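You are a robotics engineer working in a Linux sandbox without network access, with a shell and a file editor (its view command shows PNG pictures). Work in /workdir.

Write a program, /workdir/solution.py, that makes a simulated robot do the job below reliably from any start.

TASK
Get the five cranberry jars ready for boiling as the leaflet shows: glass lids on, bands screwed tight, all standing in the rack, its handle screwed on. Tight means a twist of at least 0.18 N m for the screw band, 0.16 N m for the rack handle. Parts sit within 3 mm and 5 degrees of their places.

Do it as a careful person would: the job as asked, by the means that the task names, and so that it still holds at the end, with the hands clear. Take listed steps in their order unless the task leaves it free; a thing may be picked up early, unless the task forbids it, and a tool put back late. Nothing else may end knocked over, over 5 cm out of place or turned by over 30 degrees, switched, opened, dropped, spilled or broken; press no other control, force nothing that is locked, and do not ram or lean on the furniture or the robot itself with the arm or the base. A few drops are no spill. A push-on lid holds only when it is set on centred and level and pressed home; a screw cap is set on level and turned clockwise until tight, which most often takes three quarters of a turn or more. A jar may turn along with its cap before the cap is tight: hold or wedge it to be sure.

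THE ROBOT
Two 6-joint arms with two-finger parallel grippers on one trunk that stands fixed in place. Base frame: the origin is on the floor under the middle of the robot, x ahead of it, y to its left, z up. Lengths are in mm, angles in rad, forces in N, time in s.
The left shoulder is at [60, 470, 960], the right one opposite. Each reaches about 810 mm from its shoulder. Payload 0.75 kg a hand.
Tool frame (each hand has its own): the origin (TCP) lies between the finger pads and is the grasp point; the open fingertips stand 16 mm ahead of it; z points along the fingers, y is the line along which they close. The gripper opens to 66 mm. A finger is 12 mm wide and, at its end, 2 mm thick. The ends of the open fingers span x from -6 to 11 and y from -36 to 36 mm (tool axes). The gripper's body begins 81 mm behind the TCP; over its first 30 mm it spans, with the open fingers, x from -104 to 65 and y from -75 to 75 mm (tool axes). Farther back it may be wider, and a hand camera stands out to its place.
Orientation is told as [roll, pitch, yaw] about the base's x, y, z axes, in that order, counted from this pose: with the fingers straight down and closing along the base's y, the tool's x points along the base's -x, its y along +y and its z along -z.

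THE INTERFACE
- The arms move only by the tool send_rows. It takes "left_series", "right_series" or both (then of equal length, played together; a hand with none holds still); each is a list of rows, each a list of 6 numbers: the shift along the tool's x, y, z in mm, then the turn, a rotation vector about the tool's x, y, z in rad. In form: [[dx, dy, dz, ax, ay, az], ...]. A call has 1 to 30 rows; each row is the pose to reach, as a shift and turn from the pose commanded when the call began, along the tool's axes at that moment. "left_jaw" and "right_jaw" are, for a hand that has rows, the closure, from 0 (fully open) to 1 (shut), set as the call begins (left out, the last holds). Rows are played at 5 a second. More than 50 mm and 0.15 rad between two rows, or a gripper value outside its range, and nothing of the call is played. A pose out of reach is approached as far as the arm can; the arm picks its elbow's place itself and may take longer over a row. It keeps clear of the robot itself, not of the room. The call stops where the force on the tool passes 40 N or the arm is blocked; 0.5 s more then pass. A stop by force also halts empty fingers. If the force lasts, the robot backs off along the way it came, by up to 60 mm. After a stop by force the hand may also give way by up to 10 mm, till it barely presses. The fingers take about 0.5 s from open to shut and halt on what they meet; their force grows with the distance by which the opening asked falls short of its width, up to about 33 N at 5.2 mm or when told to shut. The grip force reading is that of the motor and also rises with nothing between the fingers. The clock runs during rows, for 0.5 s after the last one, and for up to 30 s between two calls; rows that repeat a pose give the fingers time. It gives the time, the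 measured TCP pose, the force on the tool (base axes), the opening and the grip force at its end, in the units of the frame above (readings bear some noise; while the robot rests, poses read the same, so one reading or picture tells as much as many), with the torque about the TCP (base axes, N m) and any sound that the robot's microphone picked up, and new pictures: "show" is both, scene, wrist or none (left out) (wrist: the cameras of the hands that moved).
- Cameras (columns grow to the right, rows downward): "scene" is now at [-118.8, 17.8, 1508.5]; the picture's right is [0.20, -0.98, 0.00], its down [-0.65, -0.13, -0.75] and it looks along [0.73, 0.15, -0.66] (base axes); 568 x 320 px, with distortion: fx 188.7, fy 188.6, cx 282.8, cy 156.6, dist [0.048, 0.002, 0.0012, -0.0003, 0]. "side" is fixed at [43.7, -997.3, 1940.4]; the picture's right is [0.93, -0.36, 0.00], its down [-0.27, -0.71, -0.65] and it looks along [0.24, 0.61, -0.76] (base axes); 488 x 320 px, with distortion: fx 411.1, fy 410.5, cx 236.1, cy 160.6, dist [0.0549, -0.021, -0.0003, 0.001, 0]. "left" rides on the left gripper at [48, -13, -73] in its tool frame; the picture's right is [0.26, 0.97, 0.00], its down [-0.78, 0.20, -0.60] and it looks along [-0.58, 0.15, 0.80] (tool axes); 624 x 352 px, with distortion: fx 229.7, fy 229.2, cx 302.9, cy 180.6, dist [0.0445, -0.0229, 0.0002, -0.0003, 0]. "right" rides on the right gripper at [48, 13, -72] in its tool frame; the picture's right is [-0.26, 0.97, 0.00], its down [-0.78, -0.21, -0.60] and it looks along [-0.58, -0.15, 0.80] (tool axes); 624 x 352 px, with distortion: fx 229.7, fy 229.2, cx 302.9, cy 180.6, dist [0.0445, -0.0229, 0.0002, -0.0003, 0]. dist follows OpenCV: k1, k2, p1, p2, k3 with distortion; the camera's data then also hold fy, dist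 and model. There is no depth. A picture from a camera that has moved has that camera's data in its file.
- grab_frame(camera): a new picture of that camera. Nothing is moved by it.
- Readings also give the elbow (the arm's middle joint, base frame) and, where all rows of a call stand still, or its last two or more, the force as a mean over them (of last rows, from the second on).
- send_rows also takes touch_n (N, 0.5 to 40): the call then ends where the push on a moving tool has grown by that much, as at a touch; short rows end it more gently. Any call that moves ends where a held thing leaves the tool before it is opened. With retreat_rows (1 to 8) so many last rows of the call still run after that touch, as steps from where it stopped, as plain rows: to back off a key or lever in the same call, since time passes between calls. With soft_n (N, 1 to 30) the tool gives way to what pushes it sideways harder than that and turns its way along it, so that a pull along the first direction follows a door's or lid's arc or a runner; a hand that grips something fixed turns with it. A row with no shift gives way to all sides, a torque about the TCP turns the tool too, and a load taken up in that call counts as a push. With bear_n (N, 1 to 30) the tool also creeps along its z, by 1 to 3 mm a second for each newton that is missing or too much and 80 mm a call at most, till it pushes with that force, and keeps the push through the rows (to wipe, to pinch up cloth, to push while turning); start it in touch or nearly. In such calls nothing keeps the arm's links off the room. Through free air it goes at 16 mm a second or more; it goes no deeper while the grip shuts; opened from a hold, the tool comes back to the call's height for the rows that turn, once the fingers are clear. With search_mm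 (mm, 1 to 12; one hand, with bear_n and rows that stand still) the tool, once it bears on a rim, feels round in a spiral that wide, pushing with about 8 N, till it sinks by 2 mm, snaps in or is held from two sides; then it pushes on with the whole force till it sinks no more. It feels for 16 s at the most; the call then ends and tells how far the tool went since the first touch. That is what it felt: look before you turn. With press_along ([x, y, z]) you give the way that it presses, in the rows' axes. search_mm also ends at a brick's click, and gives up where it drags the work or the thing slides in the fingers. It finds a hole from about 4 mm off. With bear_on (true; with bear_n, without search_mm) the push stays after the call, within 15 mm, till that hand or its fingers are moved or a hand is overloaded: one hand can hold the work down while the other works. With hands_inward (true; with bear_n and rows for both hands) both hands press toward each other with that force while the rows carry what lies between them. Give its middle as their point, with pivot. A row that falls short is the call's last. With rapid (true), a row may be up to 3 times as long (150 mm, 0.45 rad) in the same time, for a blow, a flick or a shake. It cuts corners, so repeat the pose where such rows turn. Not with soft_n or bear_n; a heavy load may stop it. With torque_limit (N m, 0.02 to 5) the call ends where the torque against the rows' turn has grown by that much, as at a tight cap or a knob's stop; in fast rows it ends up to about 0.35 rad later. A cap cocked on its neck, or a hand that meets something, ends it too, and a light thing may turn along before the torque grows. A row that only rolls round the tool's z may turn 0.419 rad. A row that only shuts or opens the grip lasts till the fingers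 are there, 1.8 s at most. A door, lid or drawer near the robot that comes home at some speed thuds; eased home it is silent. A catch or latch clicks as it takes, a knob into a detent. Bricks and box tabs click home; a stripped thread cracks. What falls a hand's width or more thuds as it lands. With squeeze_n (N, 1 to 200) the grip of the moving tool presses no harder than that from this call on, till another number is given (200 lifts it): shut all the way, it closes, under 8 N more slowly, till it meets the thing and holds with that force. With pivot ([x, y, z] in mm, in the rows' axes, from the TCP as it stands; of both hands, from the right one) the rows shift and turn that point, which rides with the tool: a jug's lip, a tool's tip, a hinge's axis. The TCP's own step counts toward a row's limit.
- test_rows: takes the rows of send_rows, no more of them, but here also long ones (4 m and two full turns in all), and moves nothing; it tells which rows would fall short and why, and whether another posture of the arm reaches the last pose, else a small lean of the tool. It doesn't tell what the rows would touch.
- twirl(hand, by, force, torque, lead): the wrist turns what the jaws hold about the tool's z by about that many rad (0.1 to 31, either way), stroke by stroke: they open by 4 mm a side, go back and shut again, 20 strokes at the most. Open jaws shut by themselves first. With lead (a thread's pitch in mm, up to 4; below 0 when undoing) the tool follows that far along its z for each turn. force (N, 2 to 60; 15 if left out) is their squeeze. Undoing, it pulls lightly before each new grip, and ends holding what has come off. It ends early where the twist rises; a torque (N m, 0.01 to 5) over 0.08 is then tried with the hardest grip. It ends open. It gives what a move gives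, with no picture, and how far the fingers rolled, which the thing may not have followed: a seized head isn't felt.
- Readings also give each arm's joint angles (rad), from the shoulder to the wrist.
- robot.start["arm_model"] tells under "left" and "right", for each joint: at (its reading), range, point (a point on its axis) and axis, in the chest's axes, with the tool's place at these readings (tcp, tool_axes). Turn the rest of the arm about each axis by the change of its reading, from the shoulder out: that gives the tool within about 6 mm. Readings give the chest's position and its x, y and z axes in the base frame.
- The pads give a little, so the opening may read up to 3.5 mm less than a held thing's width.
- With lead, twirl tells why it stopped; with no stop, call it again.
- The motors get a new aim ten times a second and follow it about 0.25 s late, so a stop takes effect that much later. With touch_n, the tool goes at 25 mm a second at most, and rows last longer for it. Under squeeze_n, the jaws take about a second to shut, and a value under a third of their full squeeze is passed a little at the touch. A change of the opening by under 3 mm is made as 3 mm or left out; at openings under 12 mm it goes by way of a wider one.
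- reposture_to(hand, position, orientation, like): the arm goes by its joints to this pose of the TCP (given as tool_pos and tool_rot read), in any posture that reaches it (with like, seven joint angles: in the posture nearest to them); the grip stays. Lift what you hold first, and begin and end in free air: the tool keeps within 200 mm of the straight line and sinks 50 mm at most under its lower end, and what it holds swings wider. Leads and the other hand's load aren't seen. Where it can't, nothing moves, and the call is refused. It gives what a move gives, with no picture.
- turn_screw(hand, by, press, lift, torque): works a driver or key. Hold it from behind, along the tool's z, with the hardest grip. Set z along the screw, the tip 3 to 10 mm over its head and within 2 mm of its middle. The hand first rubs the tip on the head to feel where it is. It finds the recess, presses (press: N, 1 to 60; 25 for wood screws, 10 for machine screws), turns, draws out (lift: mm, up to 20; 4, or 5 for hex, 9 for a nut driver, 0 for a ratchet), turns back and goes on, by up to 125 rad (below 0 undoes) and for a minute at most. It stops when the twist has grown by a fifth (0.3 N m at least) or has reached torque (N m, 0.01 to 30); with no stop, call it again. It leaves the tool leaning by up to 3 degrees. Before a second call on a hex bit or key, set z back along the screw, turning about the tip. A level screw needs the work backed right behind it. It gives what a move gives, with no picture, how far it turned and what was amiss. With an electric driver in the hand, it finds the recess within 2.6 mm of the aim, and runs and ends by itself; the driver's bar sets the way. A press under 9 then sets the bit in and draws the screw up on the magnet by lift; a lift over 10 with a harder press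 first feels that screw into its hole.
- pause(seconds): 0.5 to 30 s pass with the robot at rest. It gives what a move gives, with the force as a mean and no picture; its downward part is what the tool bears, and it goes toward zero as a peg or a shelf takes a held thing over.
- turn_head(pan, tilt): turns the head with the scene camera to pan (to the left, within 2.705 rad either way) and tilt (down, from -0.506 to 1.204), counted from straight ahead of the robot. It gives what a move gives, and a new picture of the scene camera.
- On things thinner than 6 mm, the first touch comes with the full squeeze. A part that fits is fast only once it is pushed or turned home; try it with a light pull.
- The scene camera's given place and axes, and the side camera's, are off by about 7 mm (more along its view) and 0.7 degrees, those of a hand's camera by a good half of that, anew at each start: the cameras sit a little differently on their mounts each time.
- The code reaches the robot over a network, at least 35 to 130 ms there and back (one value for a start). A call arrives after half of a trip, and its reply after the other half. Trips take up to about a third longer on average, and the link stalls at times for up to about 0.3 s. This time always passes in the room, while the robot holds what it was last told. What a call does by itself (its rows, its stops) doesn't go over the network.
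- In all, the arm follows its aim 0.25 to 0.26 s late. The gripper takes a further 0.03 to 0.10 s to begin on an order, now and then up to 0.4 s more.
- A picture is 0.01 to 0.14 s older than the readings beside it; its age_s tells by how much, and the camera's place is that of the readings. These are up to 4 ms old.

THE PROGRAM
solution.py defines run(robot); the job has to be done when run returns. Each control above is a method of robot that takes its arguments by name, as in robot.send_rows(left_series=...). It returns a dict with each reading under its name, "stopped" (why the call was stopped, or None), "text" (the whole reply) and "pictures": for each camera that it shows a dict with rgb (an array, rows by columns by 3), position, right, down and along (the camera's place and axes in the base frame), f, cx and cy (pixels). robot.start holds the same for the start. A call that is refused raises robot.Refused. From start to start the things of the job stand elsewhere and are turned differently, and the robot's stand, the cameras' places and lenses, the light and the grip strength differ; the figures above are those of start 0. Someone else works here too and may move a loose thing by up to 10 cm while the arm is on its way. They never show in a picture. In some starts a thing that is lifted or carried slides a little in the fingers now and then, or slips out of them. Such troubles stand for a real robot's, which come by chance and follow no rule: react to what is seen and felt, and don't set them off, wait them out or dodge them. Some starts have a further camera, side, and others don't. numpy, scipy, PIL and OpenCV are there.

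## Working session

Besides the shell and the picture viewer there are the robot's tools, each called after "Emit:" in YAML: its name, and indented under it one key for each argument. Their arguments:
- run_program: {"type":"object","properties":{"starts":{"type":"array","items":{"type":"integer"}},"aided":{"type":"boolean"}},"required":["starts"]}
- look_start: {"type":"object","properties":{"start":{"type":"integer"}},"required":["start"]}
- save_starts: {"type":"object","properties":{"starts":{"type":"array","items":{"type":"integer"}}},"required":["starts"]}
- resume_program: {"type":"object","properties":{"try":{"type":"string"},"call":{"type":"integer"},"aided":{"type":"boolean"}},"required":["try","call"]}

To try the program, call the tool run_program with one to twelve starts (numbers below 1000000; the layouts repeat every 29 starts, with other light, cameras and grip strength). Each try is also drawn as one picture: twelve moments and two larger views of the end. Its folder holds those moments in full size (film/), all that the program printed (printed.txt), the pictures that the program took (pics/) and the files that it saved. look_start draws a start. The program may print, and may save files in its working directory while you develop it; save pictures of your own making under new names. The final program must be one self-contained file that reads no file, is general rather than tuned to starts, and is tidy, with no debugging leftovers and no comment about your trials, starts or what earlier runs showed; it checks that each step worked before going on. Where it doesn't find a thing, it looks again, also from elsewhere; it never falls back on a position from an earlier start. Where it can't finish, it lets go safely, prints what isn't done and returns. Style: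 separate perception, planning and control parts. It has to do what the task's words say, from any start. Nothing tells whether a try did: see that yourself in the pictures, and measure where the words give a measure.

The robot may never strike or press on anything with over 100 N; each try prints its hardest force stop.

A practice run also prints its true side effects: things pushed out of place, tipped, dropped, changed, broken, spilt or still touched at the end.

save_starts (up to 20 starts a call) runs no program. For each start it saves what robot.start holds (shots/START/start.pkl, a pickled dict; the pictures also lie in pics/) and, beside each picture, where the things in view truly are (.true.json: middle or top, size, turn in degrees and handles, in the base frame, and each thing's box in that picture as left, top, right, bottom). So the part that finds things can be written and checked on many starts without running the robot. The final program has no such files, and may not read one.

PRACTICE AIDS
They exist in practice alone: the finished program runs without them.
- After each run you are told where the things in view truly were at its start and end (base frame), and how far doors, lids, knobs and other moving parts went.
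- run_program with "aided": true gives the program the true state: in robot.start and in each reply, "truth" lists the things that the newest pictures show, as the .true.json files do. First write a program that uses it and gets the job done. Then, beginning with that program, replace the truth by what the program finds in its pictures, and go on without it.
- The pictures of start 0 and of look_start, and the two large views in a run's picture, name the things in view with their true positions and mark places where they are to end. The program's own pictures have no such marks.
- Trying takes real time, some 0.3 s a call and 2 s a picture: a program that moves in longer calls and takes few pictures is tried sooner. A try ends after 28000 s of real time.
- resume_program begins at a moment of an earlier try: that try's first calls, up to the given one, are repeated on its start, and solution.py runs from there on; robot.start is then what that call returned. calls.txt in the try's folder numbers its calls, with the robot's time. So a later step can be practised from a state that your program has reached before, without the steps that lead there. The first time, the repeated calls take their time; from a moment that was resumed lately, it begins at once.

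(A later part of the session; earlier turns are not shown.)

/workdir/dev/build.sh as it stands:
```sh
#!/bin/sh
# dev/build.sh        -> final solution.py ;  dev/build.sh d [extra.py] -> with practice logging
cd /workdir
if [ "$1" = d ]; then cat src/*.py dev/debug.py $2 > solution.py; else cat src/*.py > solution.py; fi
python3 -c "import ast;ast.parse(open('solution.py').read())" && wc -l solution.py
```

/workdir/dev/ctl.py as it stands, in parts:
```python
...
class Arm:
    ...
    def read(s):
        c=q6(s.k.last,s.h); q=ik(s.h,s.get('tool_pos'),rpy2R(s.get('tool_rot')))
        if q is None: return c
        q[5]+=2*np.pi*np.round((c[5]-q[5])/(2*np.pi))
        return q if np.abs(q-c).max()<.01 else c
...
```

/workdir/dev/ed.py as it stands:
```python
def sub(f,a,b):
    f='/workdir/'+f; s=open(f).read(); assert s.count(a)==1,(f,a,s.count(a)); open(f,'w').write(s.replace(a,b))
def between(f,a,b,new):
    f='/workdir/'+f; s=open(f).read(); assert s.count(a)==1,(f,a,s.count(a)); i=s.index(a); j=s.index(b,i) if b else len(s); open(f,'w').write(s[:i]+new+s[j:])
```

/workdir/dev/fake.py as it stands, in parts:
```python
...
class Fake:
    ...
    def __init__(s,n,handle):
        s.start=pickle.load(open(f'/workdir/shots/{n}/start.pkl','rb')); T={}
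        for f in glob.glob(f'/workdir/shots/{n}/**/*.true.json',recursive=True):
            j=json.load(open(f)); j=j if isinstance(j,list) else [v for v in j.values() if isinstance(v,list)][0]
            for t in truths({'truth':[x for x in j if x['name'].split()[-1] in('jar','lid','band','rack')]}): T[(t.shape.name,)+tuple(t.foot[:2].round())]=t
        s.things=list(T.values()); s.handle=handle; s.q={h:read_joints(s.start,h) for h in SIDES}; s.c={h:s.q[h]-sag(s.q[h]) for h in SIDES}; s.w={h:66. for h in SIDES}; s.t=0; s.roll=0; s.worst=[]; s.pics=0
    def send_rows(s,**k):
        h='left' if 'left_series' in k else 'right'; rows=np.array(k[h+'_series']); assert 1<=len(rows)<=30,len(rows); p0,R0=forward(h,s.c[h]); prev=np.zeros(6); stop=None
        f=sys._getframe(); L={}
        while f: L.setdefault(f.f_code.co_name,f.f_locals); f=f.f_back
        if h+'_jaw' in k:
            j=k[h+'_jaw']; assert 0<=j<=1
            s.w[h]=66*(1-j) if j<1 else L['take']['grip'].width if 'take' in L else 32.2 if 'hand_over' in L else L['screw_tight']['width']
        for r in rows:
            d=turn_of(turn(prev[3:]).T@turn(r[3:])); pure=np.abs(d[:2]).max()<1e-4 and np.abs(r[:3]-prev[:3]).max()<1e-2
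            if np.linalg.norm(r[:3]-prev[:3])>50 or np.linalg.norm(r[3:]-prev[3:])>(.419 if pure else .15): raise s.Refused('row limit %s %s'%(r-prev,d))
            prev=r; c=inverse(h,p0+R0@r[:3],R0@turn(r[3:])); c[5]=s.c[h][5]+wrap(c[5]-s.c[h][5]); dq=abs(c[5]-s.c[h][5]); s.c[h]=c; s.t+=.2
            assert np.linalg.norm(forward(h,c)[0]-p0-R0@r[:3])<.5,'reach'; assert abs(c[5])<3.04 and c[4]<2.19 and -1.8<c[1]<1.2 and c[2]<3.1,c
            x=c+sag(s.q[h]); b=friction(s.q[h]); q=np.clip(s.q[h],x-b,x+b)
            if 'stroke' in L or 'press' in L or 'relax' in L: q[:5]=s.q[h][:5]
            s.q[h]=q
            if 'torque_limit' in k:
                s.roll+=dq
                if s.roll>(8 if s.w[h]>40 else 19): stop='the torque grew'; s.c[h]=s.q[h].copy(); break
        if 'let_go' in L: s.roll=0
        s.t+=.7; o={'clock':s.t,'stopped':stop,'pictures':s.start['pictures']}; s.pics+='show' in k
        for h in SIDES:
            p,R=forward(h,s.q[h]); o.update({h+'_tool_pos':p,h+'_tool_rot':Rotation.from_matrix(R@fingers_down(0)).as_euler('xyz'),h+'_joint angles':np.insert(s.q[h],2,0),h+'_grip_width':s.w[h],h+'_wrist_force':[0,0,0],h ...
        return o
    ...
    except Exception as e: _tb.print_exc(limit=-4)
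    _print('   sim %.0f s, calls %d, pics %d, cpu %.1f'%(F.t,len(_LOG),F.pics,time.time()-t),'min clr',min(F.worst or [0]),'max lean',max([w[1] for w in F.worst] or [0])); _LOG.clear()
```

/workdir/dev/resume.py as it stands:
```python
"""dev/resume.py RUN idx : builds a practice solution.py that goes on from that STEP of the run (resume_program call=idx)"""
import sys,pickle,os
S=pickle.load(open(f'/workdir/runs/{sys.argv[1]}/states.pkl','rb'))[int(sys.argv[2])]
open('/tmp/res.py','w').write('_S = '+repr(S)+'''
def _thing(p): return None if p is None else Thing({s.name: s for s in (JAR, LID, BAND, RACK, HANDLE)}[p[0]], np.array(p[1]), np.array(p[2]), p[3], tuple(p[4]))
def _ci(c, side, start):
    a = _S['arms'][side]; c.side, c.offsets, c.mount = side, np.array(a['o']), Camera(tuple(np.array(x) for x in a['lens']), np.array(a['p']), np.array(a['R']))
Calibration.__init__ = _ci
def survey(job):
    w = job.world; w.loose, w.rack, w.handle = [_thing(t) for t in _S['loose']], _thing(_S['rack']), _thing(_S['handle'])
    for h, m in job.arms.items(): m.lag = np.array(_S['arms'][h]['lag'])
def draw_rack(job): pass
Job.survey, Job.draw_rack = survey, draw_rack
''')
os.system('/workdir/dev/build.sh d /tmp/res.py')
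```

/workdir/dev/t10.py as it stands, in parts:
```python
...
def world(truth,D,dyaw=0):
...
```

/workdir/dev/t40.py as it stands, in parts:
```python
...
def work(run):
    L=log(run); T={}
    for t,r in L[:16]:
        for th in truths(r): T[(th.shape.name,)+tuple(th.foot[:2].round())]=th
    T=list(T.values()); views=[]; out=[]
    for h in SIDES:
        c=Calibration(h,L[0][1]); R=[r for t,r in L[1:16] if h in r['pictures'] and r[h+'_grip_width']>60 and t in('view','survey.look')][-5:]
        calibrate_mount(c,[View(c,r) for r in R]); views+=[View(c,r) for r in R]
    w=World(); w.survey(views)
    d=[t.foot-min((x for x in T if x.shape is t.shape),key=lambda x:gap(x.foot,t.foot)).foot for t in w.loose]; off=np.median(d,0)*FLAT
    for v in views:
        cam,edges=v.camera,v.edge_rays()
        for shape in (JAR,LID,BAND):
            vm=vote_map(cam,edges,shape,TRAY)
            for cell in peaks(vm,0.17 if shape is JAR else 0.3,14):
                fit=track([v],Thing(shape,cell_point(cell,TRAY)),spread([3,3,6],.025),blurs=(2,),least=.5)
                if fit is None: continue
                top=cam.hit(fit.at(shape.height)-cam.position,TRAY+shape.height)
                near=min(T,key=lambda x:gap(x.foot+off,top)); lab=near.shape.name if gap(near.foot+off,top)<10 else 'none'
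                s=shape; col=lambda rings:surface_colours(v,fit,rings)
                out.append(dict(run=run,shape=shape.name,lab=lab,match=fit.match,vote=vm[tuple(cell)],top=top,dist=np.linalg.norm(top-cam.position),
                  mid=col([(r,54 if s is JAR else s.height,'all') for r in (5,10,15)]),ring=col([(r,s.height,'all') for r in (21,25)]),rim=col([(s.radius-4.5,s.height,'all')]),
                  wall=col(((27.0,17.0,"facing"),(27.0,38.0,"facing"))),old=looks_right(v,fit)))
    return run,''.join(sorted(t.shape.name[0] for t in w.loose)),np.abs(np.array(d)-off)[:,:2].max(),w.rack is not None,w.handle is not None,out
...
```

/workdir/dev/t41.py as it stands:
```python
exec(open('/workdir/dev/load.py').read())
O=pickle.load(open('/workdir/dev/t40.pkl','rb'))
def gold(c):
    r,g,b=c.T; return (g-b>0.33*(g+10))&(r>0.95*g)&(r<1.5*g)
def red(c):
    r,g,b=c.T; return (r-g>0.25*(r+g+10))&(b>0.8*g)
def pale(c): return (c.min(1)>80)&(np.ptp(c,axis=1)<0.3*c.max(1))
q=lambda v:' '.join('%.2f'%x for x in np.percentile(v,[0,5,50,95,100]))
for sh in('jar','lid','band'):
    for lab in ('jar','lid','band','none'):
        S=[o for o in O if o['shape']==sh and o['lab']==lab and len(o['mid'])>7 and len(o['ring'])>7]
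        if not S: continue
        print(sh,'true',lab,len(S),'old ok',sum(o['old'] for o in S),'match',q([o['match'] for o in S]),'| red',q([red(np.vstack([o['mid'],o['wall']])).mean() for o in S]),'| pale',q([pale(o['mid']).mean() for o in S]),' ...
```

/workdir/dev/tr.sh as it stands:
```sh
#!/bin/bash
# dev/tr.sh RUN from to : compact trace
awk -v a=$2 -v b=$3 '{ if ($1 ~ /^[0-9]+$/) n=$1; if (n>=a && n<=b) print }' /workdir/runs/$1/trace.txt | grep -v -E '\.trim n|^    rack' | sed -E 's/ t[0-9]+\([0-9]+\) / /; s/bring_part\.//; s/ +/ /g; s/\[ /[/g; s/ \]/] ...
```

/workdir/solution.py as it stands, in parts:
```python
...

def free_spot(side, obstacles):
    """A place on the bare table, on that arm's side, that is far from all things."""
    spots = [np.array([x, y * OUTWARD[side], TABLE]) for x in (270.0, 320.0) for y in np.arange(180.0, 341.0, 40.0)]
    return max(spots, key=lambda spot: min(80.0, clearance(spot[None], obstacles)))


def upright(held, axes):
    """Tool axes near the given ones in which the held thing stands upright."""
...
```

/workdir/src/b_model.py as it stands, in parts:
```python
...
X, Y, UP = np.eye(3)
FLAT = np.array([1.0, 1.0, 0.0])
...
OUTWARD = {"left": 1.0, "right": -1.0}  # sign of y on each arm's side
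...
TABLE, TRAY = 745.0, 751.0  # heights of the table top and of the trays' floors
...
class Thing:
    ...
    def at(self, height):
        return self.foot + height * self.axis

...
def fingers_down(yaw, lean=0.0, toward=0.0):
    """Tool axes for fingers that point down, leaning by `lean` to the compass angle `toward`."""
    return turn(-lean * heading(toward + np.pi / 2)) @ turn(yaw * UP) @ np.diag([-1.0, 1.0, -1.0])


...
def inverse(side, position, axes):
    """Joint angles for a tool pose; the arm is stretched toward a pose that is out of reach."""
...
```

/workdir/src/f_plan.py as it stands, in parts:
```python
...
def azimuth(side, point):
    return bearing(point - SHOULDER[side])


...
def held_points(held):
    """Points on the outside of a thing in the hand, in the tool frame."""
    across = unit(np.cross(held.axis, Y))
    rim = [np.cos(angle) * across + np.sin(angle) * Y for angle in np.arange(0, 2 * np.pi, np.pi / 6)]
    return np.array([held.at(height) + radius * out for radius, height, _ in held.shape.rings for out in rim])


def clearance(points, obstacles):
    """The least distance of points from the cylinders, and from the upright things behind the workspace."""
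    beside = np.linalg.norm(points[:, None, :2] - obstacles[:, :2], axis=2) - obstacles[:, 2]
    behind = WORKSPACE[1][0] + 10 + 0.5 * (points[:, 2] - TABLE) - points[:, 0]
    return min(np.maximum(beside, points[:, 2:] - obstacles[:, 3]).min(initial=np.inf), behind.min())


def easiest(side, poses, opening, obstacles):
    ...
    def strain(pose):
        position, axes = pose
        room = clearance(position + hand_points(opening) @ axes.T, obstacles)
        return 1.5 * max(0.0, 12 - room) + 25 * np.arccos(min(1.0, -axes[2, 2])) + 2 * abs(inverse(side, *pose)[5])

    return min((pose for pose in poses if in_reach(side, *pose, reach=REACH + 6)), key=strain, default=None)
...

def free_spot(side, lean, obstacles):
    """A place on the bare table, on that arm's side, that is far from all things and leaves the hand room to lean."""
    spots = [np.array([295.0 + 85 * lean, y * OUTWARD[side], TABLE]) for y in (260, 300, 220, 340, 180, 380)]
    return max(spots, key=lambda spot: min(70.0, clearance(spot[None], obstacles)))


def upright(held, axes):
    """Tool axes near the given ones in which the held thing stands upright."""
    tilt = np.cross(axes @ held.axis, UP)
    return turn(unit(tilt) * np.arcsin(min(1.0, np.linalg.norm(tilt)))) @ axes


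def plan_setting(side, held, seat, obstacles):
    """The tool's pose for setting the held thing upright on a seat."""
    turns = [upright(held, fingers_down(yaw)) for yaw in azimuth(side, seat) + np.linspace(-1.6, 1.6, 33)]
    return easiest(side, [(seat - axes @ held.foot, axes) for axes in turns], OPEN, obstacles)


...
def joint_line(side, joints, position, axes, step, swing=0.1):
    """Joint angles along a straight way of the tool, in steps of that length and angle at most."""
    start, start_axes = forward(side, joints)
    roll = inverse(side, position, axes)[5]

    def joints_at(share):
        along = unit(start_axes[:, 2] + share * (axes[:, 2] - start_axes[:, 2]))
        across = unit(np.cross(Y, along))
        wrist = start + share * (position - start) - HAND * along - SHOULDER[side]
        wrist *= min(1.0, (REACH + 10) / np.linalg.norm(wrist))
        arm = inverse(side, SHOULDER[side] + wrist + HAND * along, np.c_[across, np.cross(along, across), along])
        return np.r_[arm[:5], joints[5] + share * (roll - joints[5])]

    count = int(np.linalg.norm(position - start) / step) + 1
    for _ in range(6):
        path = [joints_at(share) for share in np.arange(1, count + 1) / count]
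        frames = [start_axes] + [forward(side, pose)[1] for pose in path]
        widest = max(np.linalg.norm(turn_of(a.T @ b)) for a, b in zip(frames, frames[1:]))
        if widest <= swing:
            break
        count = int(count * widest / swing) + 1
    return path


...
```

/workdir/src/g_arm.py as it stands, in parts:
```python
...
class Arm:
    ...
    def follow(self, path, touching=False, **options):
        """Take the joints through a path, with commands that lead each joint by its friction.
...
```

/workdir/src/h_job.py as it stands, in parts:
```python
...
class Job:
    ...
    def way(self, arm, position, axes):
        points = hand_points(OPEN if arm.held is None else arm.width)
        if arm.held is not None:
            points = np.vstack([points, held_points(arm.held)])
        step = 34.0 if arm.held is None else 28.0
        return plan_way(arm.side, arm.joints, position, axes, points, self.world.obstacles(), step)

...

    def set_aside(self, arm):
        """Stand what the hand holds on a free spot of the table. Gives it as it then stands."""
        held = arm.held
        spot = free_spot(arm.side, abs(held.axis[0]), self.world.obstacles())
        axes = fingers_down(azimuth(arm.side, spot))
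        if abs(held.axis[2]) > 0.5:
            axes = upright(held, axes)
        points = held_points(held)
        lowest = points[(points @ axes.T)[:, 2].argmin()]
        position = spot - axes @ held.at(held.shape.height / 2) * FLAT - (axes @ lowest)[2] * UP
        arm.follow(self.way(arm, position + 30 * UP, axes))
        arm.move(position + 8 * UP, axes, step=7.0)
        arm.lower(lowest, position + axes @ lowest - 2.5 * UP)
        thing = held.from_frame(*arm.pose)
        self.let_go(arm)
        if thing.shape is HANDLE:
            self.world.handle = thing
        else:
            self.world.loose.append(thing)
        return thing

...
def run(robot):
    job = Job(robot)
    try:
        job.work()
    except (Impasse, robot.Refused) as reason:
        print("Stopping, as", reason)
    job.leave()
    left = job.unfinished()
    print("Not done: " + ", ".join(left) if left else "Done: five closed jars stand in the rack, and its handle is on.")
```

```bash
cd /workdir; python3 - <<'E'
exec(open('/workdir/dev/ed.py').read())
f='src/f_plan.py'
sub(f,'''    return np.array([held.at(height) + radius * out for radius, height, _ in held.shape.rings for out in rim])''',
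'''    rings = held.shape.rings + ((held.shape.rings[0][0], 0.0, "all"),)
    return np.array([held.at(height) + radius * out for radius, height, _ in rings for out in rim])''')
sub(f,'''        return 1.5 * max(0.0, 12 - room) + 25 * np.arccos(min(1.0, -axes[2, 2])) + 2 * abs(inverse(side, *pose)[5])
''','''        _, _, _, _, bend, roll = inverse(side, *pose)
        return 1.5 * max(0.0, 12 - room) + 25 * np.arccos(min(1.0, -axes[2, 2])) + 2 * abs(roll) + 40 * max(0.0, 0.6 - bend)
''')
between(f,'def free_spot','def upright','''def free_spot(side, obstacles):
    """A place on the bare table, on that arm's side, that is far from all things."""
    spots = [np.array([315.0, y * OUTWARD[side], TABLE]) for y in (210, 250, 290, 330, 370)]
    return max(spots, key=lambda spot: min(70.0, clearance(spot[None], obstacles)))


''')
sub(f,'''        count = int(count * widest / swing) + 1
''','''        count = min(int(count * widest / swing) + 1, 150)
''')
f='src/h_job.py'
between(f,'    def set_aside(self','        arm.follow(self.way(arm, position + 30 * UP','''    def set_aside(self, arm):
        """Stand what the hand holds on a free spot of the table. Gives it as it then stands."""
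        held, obstacles = arm.held, self.world.obstacles()
        spot = free_spot(arm.side, obstacles)
        axes = plan_setting(arm.side, held, spot, obstacles)[1] if held.axis[2] < -0.5 else fingers_down(azimuth(arm.side, spot))
        points = held_points(held)
        lowest = points[(points @ axes.T)[:, 2].argmin()]
        position = spot - axes @ held.at(held.shape.height / 2) * FLAT - (axes @ lowest)[2] * UP
''')
f='dev/fake.py'
sub(f,"s.c[h]=c; s.t+=.2","s.c[h]=c; s.t+=.2; s.bend=min(s.bend,(round(c[4],2),len(_LOG)))")
sub(f,"s.worst=[];","s.worst=[]; s.bend=(9,0);")
sub(f,"'min clr',","'bend',F.bend,'min clr',")
E
timeout 300 python3 dev/fake.py 1 2 12 22 3 4 5 6 7 8 9 10 11 13 14 15 16 17 18 19 20 21 23 24 25 26 27 28 0 2>&1 | paste - - | sed 's/Done: five closed jars stand in the rack, and its handle is on./ok/; s/np.float64//' 
```

```text
1 bbbbbjjjjjlllllr ok	   sim 736 s, calls 354, pics 78, cpu 4.5 bend ((0.56), 86) min clr (12, 0.0) max lean 0.5
2 bbbbbjjjjjlllllr ok	   sim 694 s, calls 337, pics 75, cpu 4.2 bend ((0.61), 88) min clr (12, 0.0) max lean 0.36
12 bbbbbjjjjjlllllr ok	   sim 735 s, calls 354, pics 79, cpu 4.6 bend ((0.43), 101) min clr (10, 0.0) max lean 0.7
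22 bbbbbjjjjjlllllr ok	   sim 709 s, calls 341, pics 75, cpu 4.2 bend ((0.58), 154) min clr (12, 0.0) max lean 0.26
3 bbbbbjjjjjlllllr ok	   sim 742 s, calls 355, pics 78, cpu 4.5 bend ((0.42), 180) min clr (12, 0.0) max lean 0.54
4 bbbbbjjjjjlllllr ok	   sim 717 s, calls 344, pics 76, cpu 4.3 bend ((0.62), 97) min clr (12, 0.0) max lean 0.5
5 bbbbbjjjjjlllllr ok	   sim 715 s, calls 344, pics 76, cpu 4.3 bend ((0.62), 88) min clr (12, 0.0) max lean 0.5
6 bbbbbjjjjjlllllr ok	   sim 742 s, calls 356, pics 78, cpu 4.4 bend ((0.41), 169) min clr (12, 0.0) max lean 0.5
7 bbbbbjjjjjlllllr ok	   sim 694 s, calls 337, pics 75, cpu 4.1 bend ((0.61), 97) min clr (12, 0.0) max lean 0.36
8 bbbbbjjjjjlllllr ok	   sim 738 s, calls 354, pics 78, cpu 4.4 bend ((0.48), 95) min clr (12, 0.0) max lean 0.56
9 bbbbbjjjjjlllllr ok	   sim 739 s, calls 355, pics 78, cpu 4.5 bend ((0.58), 95) min clr (12, 0.0) max lean 0.48
10 bbbbbjjjjjlllllr ok	   sim 720 s, calls 347, pics 76, cpu 4.4 bend ((0.61), 97) min clr (12, 0.0) max lean 0.36
11 bbbbbjjjjjlllllr ok	   sim 731 s, calls 349, pics 76, cpu 4.4 bend ((0.61), 106) min clr (12, 0.0) max lean 0.36
13 bbbbbjjjjjlllllr ok	   sim 738 s, calls 354, pics 78, cpu 4.6 bend ((0.45), 95) min clr (12, 0.0) max lean 0.58
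14 bbbbbjjjjjlllllr ok	   sim 749 s, calls 357, pics 78, cpu 4.5 bend ((0.58), 161) min clr (12, 0.0) max lean 0.26
15 bbbbbjjjjjlllllr ok	   sim 720 s, calls 347, pics 76, cpu 4.3 bend ((0.47), 160) min clr (12, 0.0) max lean 0.38
16 bbbbbjjjjjlllllr ok	   sim 739 s, calls 354, pics 78, cpu 4.6 bend ((0.55), 86) min clr (12, 0.0) max lean 0.48
17 bbbbbjjjjjlllllr ok	   sim 711 s, calls 345, pics 77, cpu 4.1 bend ((0.46), 180) min clr (10, 0.0) max lean 0.5
18 bbbbbjjjjjlllllr ok	   sim 739 s, calls 354, pics 78, cpu 4.3 bend ((0.56), 86) min clr (12, 0.0) max lean 0.56
19 bbbbbjjjjjlllllr ok	   sim 738 s, calls 355, pics 78, cpu 4.5 bend ((0.49), 181) min clr (12, 0.0) max lean 0.5
20 bbbbbjjjjjlllllr ok	   sim 734 s, calls 354, pics 78, cpu 4.4 bend ((0.55), 95) min clr (12, 0.0) max lean 0.6
21 bbbbbjjjjjlllllr ok	   sim 746 s, calls 356, pics 78, cpu 4.4 bend ((0.59), 115) min clr (12, 0.0) max lean 0.5
23 bbbbbjjjjjlllllr ok	   sim 716 s, calls 344, pics 76, cpu 4.4 bend ((0.48), 95) min clr (12, 0.0) max lean 0.6
24 bbbbbjjjjjlllllr ok	   sim 733 s, calls 353, pics 78, cpu 4.4 bend ((0.56), 95) min clr (11, 0.0) max lean 0.5
25 bbbbbjjjjjlllllr ok	   sim 735 s, calls 354, pics 78, cpu 4.2 bend ((0.56), 86) min clr (12, 0.0) max lean 0.5
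26 bbbbbjjjjjlllllr ok	   sim 725 s, calls 347, pics 76, cpu 4.2 bend ((0.61), 88) min clr (12, 0.0) max lean 0.36
27 bbbbbjjjjjlllllr ok	   sim 689 s, calls 335, pics 75, cpu 4.1 bend ((0.53), 95) min clr (12, 0.0) max lean 0.62
28 bbbbbjjjjjlllllr ok	   sim 742 s, calls 355, pics 78, cpu 4.4 bend ((0.56), 95) min clr (12, 0.0) max lean 0.5
0 bbbbbjjjjjlllllr ok	   sim 734 s, calls 353, pics 78, cpu 4.3 bend ((0.56), 95) min clr (12, 0.0) max lean 0.5
```

```bash
cd /workdir; sed -i 's/old=looks_right(v,fit)/old=unmistakable(v,fit)/' dev/t40.py; python3 dev/t40.py | sed 's/np.float64//'; python3 dev/t41.py | cut -c1-60
dev/build.sh d
```

```text
('015_start52', 'bbbbbjjjjlllll', (4.034527978420215), True, True)
('015_start53', 'bbbbbjjjjjlllll', (3.8322018734758103), True, True)
('015_start54', 'bbbbbjjjjjlllll', (3.0435089951732834), True, False)
('015_start55', 'bbbbbjjjjjllll', (3.7379664684333704), True, False)
('015_start56', 'bbbbbjjjjjlllll', (2.8079823906099364), True, True)
('015_start57', 'bbbbbjjjjlllll', (3.2930012201386774), True, True)
('015_start58', 'bbbbbjjjjjlllll', (1.209496653663109), True, True)
('015_start60', 'bbbbbjjjjjlllll', (1.7587765493831853), True, True)
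('017_start1', 'bbbbbjjjjjlllll', (2.56911528524013), True, True)
('017_start2', 'bbbbbjjjjjlllll', (2.671293554622366), True, True)
('017_start22', 'bbbbjjjjjllll', (1.3430470207146357), True, False)
('017_start3', 'bbbbjjjjjlllll', (2.0597657759461754), True, True)
jar true jar 275 old ok 236 match 0.26 0.35 0.59 0.75 0.80 |
jar true lid 18 old ok 0 match 0.09 0.16 0.21 0.26 0.28 | re
jar true band 30 old ok 0 match 0.15 0.15 0.29 0.37 0.43 | r
jar true none 1098 old ok 7 match 0.09 0.16 0.28 0.43 0.51 |
lid true jar 113 old ok 0 match 0.20 0.37 0.50 0.60 0.69 | r
lid true lid 276 old ok 259 match 0.53 0.63 0.83 0.97 0.98 |
lid true band 278 old ok 0 match 0.24 0.33 0.45 0.60 0.71 | 
lid true none 613 old ok 4 match 0.22 0.32 0.47 0.67 0.89 | 
band true jar 11 old ok 0 match 0.24 0.25 0.38 0.46 0.48 | r
band true lid 56 old ok 0 match 0.20 0.25 0.31 0.39 0.42 | r
band true band 299 old ok 296 match 0.63 0.79 0.91 0.95 0.97
band true none 397 old ok 0 match 0.22 0.29 0.41 0.55 0.69 |
1703 solution.py
```

Emit:
run_program:
  starts: [1,2,12,22]
  aided: true

```text
start 1: the program ran to its end; ended at 60 s after 24 calls; force stops 0; side effects: none; picture: runs/019_start1/film.png
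truly, at the start (base frame, mm): preserving rack middle [572.0, 94.0, 756.0], turned -94.0 degrees; cranberry jar middle [623.0, 375.0, 785.0], turned -90.0 degrees; glass sealing lid middle [623.0, -89.0, 757.0], turned -90.0 degrees; cranberry jar middle [623.0, 289.0, 785.0], turned -90.0 degrees; glass sealing lid middle [646.0, -251.0, 757.0], turned 96.0 degrees; cranberry jar middle [535.0, 461.0, 785.0], turned -90.0 degrees; glass sealing lid middle [552.0, -249.0, 757.0], turned -126.0 degrees; cranberry jar middle [535.0, 375.0, 785.0], turned -90.0 degrees; glass sealing lid middle [535.0, -89.0, 757.0], turned -90.0 degrees; cranberry jar middle [535.0, 289.0, 785.0], turned -90.0 degrees; glass sealing lid middle [637.0, -173.0, 757.0], turned -180.0 degrees; screw band middle [447.0, 375.0, 761.0], turned -90.0 degrees; screw band middle [455.0, 282.0, 761.0], turned -138.0 degrees; screw band middle [447.0, -89.0, 761.0], turned -90.0 degrees; screw band middle [447.0, -175.0, 761.0], turned -90.0 degrees; screw band middle [447.0, -261.0, 761.0], turned -90.0 degrees
truly, at the end (base frame, mm): preserving rack middle [514.0, 139.0, 756.0], turned -105.0 degrees; cranberry jar middle [623.0, 375.0, 785.0], turned -90.0 degrees; glass sealing lid middle [623.0, -89.0, 757.0], turned -90.0 degrees; cranberry jar middle [623.0, 289.0, 785.0], turned -90.0 degrees; glass sealing lid middle [646.0, -251.0, 757.0], turned 96.0 degrees; cranberry jar middle [535.0, 461.0, 785.0], turned -90.0 degrees; glass sealing lid middle [552.0, -249.0, 757.0], turned -126.0 degrees; cranberry jar middle [535.0, 375.0, 785.0], turned -90.0 degrees; glass sealing lid middle [535.0, -89.0, 757.0], turned -90.0 degrees; cranberry jar middle [535.0, 289.0, 785.0],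 turned -90.0 degrees; glass sealing lid middle [637.0, -173.0, 757.0], turned -180.0 degrees; screw band middle [447.0, 375.0, 761.0], turned -90.0 degrees; screw band middle [455.0, 282.0, 761.0], turned -138.0 degrees; screw band middle [447.0, -89.0, 761.0], turned -90.0 degrees; screw band middle [447.0, -175.0, 761.0], turned -90.0 degrees; screw band middle [447.0, -261.0, 761.0], turned -90.0 degrees
Once more, as the fingers did not get round the thing
Stopping, as row 1 steps farther than a row can; nothing moved
Not done: 5 jars to stand in the rack, 5 lids to put on, 5 bands to put on, 5 bands to screw tight, 1 handle to screw on

start 2: the program ran to its end; ended at 910 s after 431 calls; force stops 0; side effects: none; picture: runs/019_start2/film.png
truly, at the start (base frame, mm): preserving rack middle [495.0, 70.0, 756.0], turned -89.0 degrees; cranberry jar middle [623.0, 325.0, 785.0], turned -90.0 degrees; glass sealing lid middle [623.0, -139.0, 757.0], turned -90.0 degrees; cranberry jar middle [623.0, 239.0, 785.0], turned -90.0 degrees; glass sealing lid middle [551.0, -325.0, 757.0], turned -93.0 degrees; cranberry jar middle [535.0, 411.0, 785.0], turned -90.0 degrees; glass sealing lid middle [646.0, -297.0, 757.0], turned -47.0 degrees; cranberry jar middle [535.0, 325.0, 785.0], turned -90.0 degrees; glass sealing lid middle [535.0, -139.0, 757.0], turned -90.0 degrees; cranberry jar middle [535.0, 239.0, 785.0], turned -90.0 degrees; glass sealing lid middle [553.0, -251.0, 757.0], turned 42.0 degrees; screw band middle [433.0, 381.0, 761.0], turned -163.0 degrees; screw band middle [447.0, 239.0, 761.0], turned -90.0 degrees; screw band middle [447.0, -139.0, 761.0], turned -90.0 degrees; screw band middle [447.0, -225.0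, 761.0], turned -90.0 degrees; screw band middle [447.0, -311.0, 761.0], turned -90.0 degrees
truly, at the end (base frame, mm): preserving rack middle [296.0, 9.0, 756.0], turned -87.0 degrees; cranberry jar middle [366.0, 13.0, 783.0], turned 127.0 degrees; glass sealing lid middle [322.0, -59.0, 817.0], turned -168.0 degrees; cranberry jar middle [237.0, 47.0, 783.0], turned -168.0 degrees; glass sealing lid middle [367.0, 12.0, 817.0], turned -62.0 degrees; cranberry jar middle [314.0, 77.0, 783.0], turned -122.0 degrees; glass sealing lid middle [315.0, 77.0, 817.0], turned -4.0 degrees; cranberry jar middle [321.0, -59.0, 783.0], turned -148.0 degrees; glass sealing lid middle [241.0, -38.0, 817.0], turned 91.0 degrees; cranberry jar middle [240.0, -37.0, 783.0], turned 30.0 degrees; glass sealing lid middle [237.0, 48.0, 817.0], turned 84.0 degrees; screw band middle [314.0, 77.0, 816.0], turned 38.0 degrees; screw band middle [237.0, 47.0, 816.0], turned 136.0 degrees; screw band middle [240.0, -37.0, 820.0], turned -31.0 degrees; screw band middle [321.0, -59.0, 816.0], turned 163.0 degrees; screw band middle [366.0, 13.0, 816.0], turned -161.0 degrees
Once more, as the seat is not seen
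Once more, as the seat is not seen
Done: five closed jars stand in the rack, and its handle is on.

start 12: the program ran to its end; ended at 466 s after 221 calls; force stops 0; side effects: none; picture: runs/019_start12/film.png
truly, at the start (base frame, mm): preserving rack middle [568.0, 127.0, 756.0], turned -90.0 degrees; cranberry jar middle [612.0, 422.0, 785.0], turned 65.0 degrees; glass sealing lid middle [623.0, -39.0, 757.0], turned -90.0 degrees; cranberry jar middle [623.0, 339.0, 785.0], turned -90.0 degrees; glass sealing lid middle [639.0, -142.0, 757.0], turned -90.0 degrees; cranberry jar middle [535.0, 511.0, 785.0], turned -90.0 degrees; glass sealing lid middle [623.0, -211.0, 757.0], turned -90.0 degrees; cranberry jar middle [535.0, 425.0, 785.0], turned -90.0 degrees; glass sealing lid middle [535.0, -39.0, 757.0], turned -90.0 degrees; cranberry jar middle [535.0, 339.0, 785.0], turned -90.0 degrees; glass sealing lid middle [535.0, -125.0, 757.0], turned -90.0 degrees; screw band middle [449.0, 486.0, 761.0], turned 162.0 degrees; screw band middle [454.0, 377.0, 761.0], turned 129.0 degrees; screw band middle [447.0, -39.0, 761.0], turned -90.0 degrees; screw band middle [447.0, -125.0, 761.0], turned -90.0 degrees; screw band middle [533.0, -214.0, 761.0], turned -59.0 degrees
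truly, at the end (base frame, mm): preserving rack middle [306.0, 9.0, 756.0], turned -66.0 degrees; cranberry jar middle [300.0, 80.0, 783.0], turned -18.0 degrees; glass sealing lid middle [640.0, -60.0, 757.0], turned -84.0 degrees; cranberry jar middle [236.0, 23.0, 783.0], turned -110.0 degrees; glass sealing lid middle [668.0, -161.0, 757.0], turned -84.0 degrees; cranberry jar middle [319.0, 209.0, 779.0], turned -148.0 degrees; glass sealing lid middle [659.0, -231.0, 757.0], turned -84.0 degrees; cranberry jar middle [352.0, -45.0, 783.0], turned -134.0 degrees; glass sealing lid middle [553.0, -70.0, 757.0], turned -84.0 degrees; cranberry jar middle [268.0, -52.0, 783.0], turned -124.0 degrees; glass sealing lid middle [562.0, -155.0, 757.0], turned -84.0 degrees; screw band middle [449.0, 486.0, 761.0], turned 162.0 degrees; screw band middle [454.0, 377.0, 761.0], turned 129.0 degrees; screw band middle [466.0, -79.0, 761.0], turned -84.0 degrees; screw band middle [475.0, -165.0, 761.0], turned -84.0 degrees; screw band middle [570.0, -244.0, 761.0], turned -53.0 degrees
Once more, as the rack did not follow the hand
Once more, as the seat is not seen
Once more, as the seat is not seen
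Once more, as the seat is not seen
Once more, as the seat is not seen
Once more, as the seat is not seen
Once more, as the seat is not seen
Once more, as the seat is not seen
Stopping, as the seat is not seen
Not done: 1 jars to stand in the rack, 5 lids to put on, 5 bands to put on, 5 bands to screw tight, 1 handle to screw on

start 22: the program ran to its end; ended at 375 s after 167 calls; force stops 0; side effects: none; picture: runs/019_start22/film.png
truly, at the start (base frame, mm): preserving rack middle [508.0, -6.0, 756.0], turned 5.0 degrees; cranberry jar middle [612.0, 267.0, 785.0], turned -84.0 degrees; glass sealing lid middle [601.0, -203.0, 757.0], turned 102.0 degrees; cranberry jar middle [623.0, 189.0, 785.0], turned -90.0 degrees; glass sealing lid middle [623.0, -275.0, 757.0], turned -90.0 degrees; cranberry jar middle [535.0, 361.0, 785.0], turned -90.0 degrees; glass sealing lid middle [600.0, -353.0, 757.0], turned 92.0 degrees; cranberry jar middle [535.0, 275.0, 785.0], turned -90.0 degrees; glass sealing lid middle [535.0, -189.0, 757.0], turned -90.0 degrees; cranberry jar middle [535.0, 189.0, 785.0], turned -90.0 degrees; glass sealing lid middle [535.0, -275.0, 757.0], turned -90.0 degrees; screw band middle [330.0, 283.0, 755.0], turned 92.0 degrees; screw band middle [447.0, 189.0, 761.0], turned -90.0 degrees; screw band middle [435.0, -197.0, 761.0], turned -14.0 degrees; screw band middle [447.0, -275.0, 761.0], turned -90.0 degrees; screw band middle [469.0, -354.0, 761.0], turned -88.0 degrees
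truly, at the end (base frame, mm): preserving rack middle [311.0, -4.0, 756.0], turned -12.0 degrees; cranberry jar middle [317.0, 368.0, 779.0], turned -56.0 degrees; glass sealing lid middle [601.0, -203.0, 757.0], turned 102.0 degrees; cranberry jar middle [249.0, 30.0, 783.0], turned -113.0 degrees; glass sealing lid middle [623.0, -275.0, 757.0], turned -90.0 degrees; cranberry jar middle [535.0, 361.0, 785.0], turned -90.0 degrees; glass sealing lid middle [600.0, -353.0, 757.0], turned 92.0 degrees; cranberry jar middle [340.0, -71.0, 783.0], turned -89.0 degrees; glass sealing lid middle [535.0, -189.0, 757.0], turned -90.0 degrees; cranberry jar middle [258.0, -53.0, 783.0], turned -127.0 degrees; glass sealing lid middle [535.0, -275.0, 757.0], turned -90.0 degrees; screw band middle [330.0, 283.0, 755.0], turned 92.0 degrees; screw band middle [447.0, 189.0, 761.0], turned -90.0 degrees; screw band middle [435.0, -197.0, 761.0], turned -14.0 degrees; screw band middle [447.0, -275.0, 761.0], turned -90.0 degrees; screw band middle [469.0, -354.0, 761.0], turned -88.0 degrees
Once more, as the seat is not seen
Once more, as the seat is not seen
Once more, as the seat is not seen
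Once more, as the jar slipped out of the fingers
Once more, as the seat is not seen
Once more, as the seat is not seen
Once more, as the seat is not seen
Stopping, as the seat is not seen
Not done: 2 jars to stand in the rack, 5 lids to put on, 5 bands to put on, 5 bands to screw tight, 1 handle to screw on
```

```bash
cd /workdir; sed -i "s/grep -v -E '\\\\.trim n|^    rack' | //" dev/tr.sh; cat dev/tr.sh | tail -1 | cut -c1-200; dev/tr.sh 019_start1 13 30;  echo; dev/tr.sh 019_start12 13 50 | grep -v 'ax(.000 .000) m.00'
```

```text
awk -v a=$2 -v b=$3 '{ if ($1 ~ /^[0-9]+$/) n=$1; if (n>=a && n<=b) print }' /workdir/runs/$1/trace.txt | sed -E 's/ t[0-9]+\([0-9]+\) / /; s/bring_part\.//; s/ +/ /g; s/\[ /[/g; s/ \]/]/g; s/\. / /g;
13 l draw_rack.look [553.2 102.5 826.2] z(.180 -.135) F [-7 5 1] Tz .04 w 66.0 PIC 
 rack True rack [566.8 94 745.4] ax(.009 .004) m.49 yaw67.6 | true [572.0, 94.0, 756.0] tilt 0
14 l draw_rack.take.move [566.4 92.2 760] z(.179 -.136) F [-8 5 0] Tz .03 w 46.0 
15 l draw_rack.take.lower [568 93.6 757.2] z(.179 -.129) F [-7 6 3] Tz .09 w 46.0 
 lower off [1.2 -0.4 3.2]
16 l draw_rack.take.lower [567.6 95.1 756.6] z(.171 -.125) F [-1 2 3] Tz -.01 w 46.0 
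 lower off [0.8 1.1 2.6]
17 l draw_rack.take.grip [566.8 95.7 753.9] z(.169 -.122) F [1 -1 8] Tz .13 w 1.4 
18 l draw_rack.take.grip [569 100.2 752] z(.162 -.114) F [-8 6 2] Tz .05 w 46.0 
19 l draw_rack.take.move [554.6 102.8 829.2] z(.179 -.134) F [8 -6 -1] Tz -.04 w 46.2 
!! Once more, as the fingers did not get round the thing
20 l free_hands.look [541.4 111.5 921.2] z(.164 -.121) F [0 0 -2] Tz .06 w 66.0 PIC 
REFUSED draw_rack.look row 1 steps farther than a row can; nothing moved
!! Stopping, as row 1 steps farther than a row can; nothing moved
21 l leave.grip [541.6 111.5 922] z(.164 -.121) F [5 -4 -1] Tz .08 w 66.0 
22 l leave.park [288.4 438.1 999.9] z(-.013 .004) F [4 -0 0] Tz -.02 w 66.0 
23 r leave.grip [279.2 -443.5 1002.9] z(-.041 .000) F [1 0 -1] Tz -.02 w 66.0 
!! Not done: 5 jars to stand in the rack, 5 lids to put on, 5 bands to put on, 5 bands to screw tight, 1 handle to screw on

13 l draw_rack.look [559.6 138.5 827.9] z(.105 -.065) F [-7 4 1] Tz .08 w 65.9 PIC 
 rack True rack [566.4 131.5 745.3] ax(-.000 .005) m.44 yaw0.0 | true [568.0, 127.0, 756.0] tilt 0
14 l draw_rack.take.move [567.2 131.4 759.5] z(.099 -.070) F [-7 4 2] Tz .02 w 46.0 
15 l draw_rack.take.lower [567.8 130.5 754.8] z(.097 -.069) F [-2 2 1] Tz .03 w 46.0 
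 lower off [1.4 -1 0.8]
16 l draw_rack.take.grip [568.2 130.2 754] z(.098 -.072) F [-3 3 0] Tz .06 w 21.4 
17 l draw_rack.move [300.9 131.2 754.9] z(-.002 -.002) F [-1 3 -0] Tz .03 w 0.0 STOP stopped in row 19 (left hand): the held thing left the tool; the commanded pose is now the measured one
18 l draw_rack.move [309.3 9.6 759.5] z(.010 -.002) F [-3 13 2] Tz -.07 w 0.0 
19 l draw_rack.relax [309.3 9.4 760] z(.008 .000) F [0 2 -2] Tz 0.0 w 0.0 
20 l draw_rack.grip [315.4 13.2 761.6] z(.015 .007) F [-0 6 -2] Tz -.06 w 44.7 
21 l draw_rack.look_for_rack.look [298.7 20.6 961.6] z(.007 -.017) F [1 0 -2] Tz .03 w 65.7 PIC 
 rack True rack [329.7 14.3 743.5] ax(-.005 -.011) m.63 yaw28.2 | true [330.0, 14.0, 756.0] tilt 0
!! Once more, as the rack did not follow the hand
22 l draw_rack.look [326.8 13 825.5] z(-.001 -.001) F [-4 6 2] Tz .09 w 65.7 PIC 
 rack True rack [329.9 15.3 743.3] ax(.003 .002) m.55 yaw28.1 | true [330.0, 14.0, 756.0] tilt 0
23 l draw_rack.take.move [328.2 14.8 760.3] z(-.001 -.001) F [0 0 1] Tz -.03 w 45.8 
24 l draw_rack.take.lower [329.6 15.1 755.1] z(.008 -.001) F [0 1 1] Tz -.02 w 45.8 
 lower off [-0.3 -0.3 1.1]
25 l draw_rack.take.grip [328.9 17.1 752.4] z(.003 .007) F [-0 -0 5] Tz -.06 w 21.4 
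26 l draw_rack.move [311.2 20.1 755.4] z(.008 .001) F [4 -4 -4] Tz .16 w 7.1 
27 l draw_rack.move [308.6 12.6 755.2] z(.007 .004) F [-1 12 6] Tz .05 w 7.1 
28 l draw_rack.relax [308.6 12.6 755.3] z(.006 .007) F [2 4 -1] Tz .02 w 7.1 
29 l draw_rack.grip [298.8 4.4 755.1] z(.003 -.007) F [1 -3 -1] Tz -.02 w 46.2 
30 l draw_rack.look_for_rack.look [288.9 22.8 956.7] z(-.009 -.004) F [0 -1 -2] Tz -.07 w 65.9 PIC 
 rack True rack [304.9 9.2 743.5] ax(-.003 -.005) m.65 yaw24.2 | true [306.0, 9.0, 756.0] tilt 0
STEP 30 bring_part 1
31 l fetch.look [532.1 338 836.1] z(-.005 .002) F [-6 1 1] Tz .05 w 65.9 PIC 
 measure jar [530.3 342.7 751] ax(.000 .000) m.53 | true [535.0, 339.0, 785.0] tilt 0
32 l fetch.pick_up.take.move [528.1 339.9 794.4] z(.001 -.000) F [1 -0 2] Tz .07 w 65.9 
33 l fetch.pick_up.take.lower [528.8 343.4 786.8] z(.003 .013) F [-4 0 2] Tz 0.0 w 65.9 
 lower off [-1.5 0.7 -2.2]
34 l fetch.pick_up.take.grip [529 343.7 786.5] z(.006 .014) F [-3 -1 2] Tz .02 w 52.5 
35 l insert.aim_at_well.look [267.4 -51.4 828.6] z(-.002 .005) F [-3 8 -2] Tz -.05 w 52.5 PIC 
 held jar [2.2 0 50.7] ax(.002 .000) m.00 -> jar [2.4 -0.4 49.2] ax(-.001 .010) m.77 | true [268.0, -54.0, 830.0] tilt 1 est [267.9 -52.8 828.6]
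 rack True rack [305.1 10.6 743.3] ax(-.004 .001) m.56 yaw23.7 | true [306.0, 9.0, 756.0] tilt 0
36 l insert [268.6 -49 803] z(.008 .007) F [0 0 -0] Tz -.03 w 52.5 
37 l insert.lower [269.1 -49.6 789.6] z(.008 .006) F [-1 0 -1] Tz -.05 w 52.5 
 lower off [0.5 0.3 -1.1]
38 l insert.lower [268.8 -49.2 781.8] z(.004 .010) F [-5 10 6] Tz .06 w 52.5 
 lower off [0 0.8 3.1]
39 l let_go.grip [269.9 -52 780] z(.009 -.001) F [-0 2 1] Tz -.03 w 65.5 
40 l let_go [269.1 -53.2 833.9] z(.008 -.006) F [-0 -2 -2] Tz .02 w 65.5 PIC 
 part 3 jar [268.4 -51 747.6] ax(.004 -.007) m.69 rel [-0.6 0.1 0.3] | true [268.0, -52.0, 783.0] tilt 0
STEP 40 bring_part 1
41 l fetch.look [623 347.3 837.6] z(-.001 .003) F [-9 2 -1] Tz .07 w 65.5 PIC 
 measure jar [618.9 343.2 751] ax(.000 .000) m.46 | true [623.0, 339.0, 785.0] tilt 0
42 l fetch.pick_up.take.move [617.1 345.4 793.1] z(-.001 .005) F [2 -0 1] Tz -.03 w 65.5 
43 l fetch.pick_up.take.lower [618.6 343.2 789.9] z(.004 -.004) F [-3 2 2] Tz -.03 w 65.5 
 lower off [-0.3 0 0.9]
44 l fetch.pick_up.take.grip [619 343.1 789.6] z(.007 -.004) F [4 -0 6] Tz -.05 w 53.1 
45 l insert.aim_at_well.look [232.3 28.2 827.1] z(.003 -.001) F [-1 6 -0] Tz -.06 w 53.1 PIC 
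 held jar [4.2 0 53.8] ax(-.007 .000) m.00 -> jar [4.8 -0.2 52.8] ax(-.011 .003) m.75 | true [233.0, 28.0, 825.0] tilt 0 est [232 28.8 823.5]
 rack True rack [305.5 9.9 743.1] ax(-.005 -.011) m.62 yaw24.4 | true [306.0, 9.0, 756.0] tilt 0
46 l insert [234.3 23.4 808] z(.005 -.008) F [-1 2 -0] Tz .05 w 53.1 
47 l insert.lower [235 24.8 792.9] z(.001 .003) F [-1 4 -0] Tz .04 w 53.1 
 lower off [-0.9 1.6 -1.1]
48 l insert.lower [235.5 23.6 785.7] z(.002 .001) F [-2 4 6] Tz .07 w 53.1 
 lower off [-0.4 0.3 3.7]
49 l let_go.grip [236.8 21.4 785.3] z(.008 -.009) F [-0 1 1] Tz -.02 w 65.9 
50 l let_go [235 21.8 836.7] z(.003 -.009) F [-0 -0 -2] Tz .07 w 65.9 PIC 
 part 2 jar [234.7 24.3 748.3] ax(.006 -.013) m.73 rel [-0.7 0.2 1.4] | true [236.0, 23.0, 783.0] tilt 0
STEP 50 bring_part 1
```

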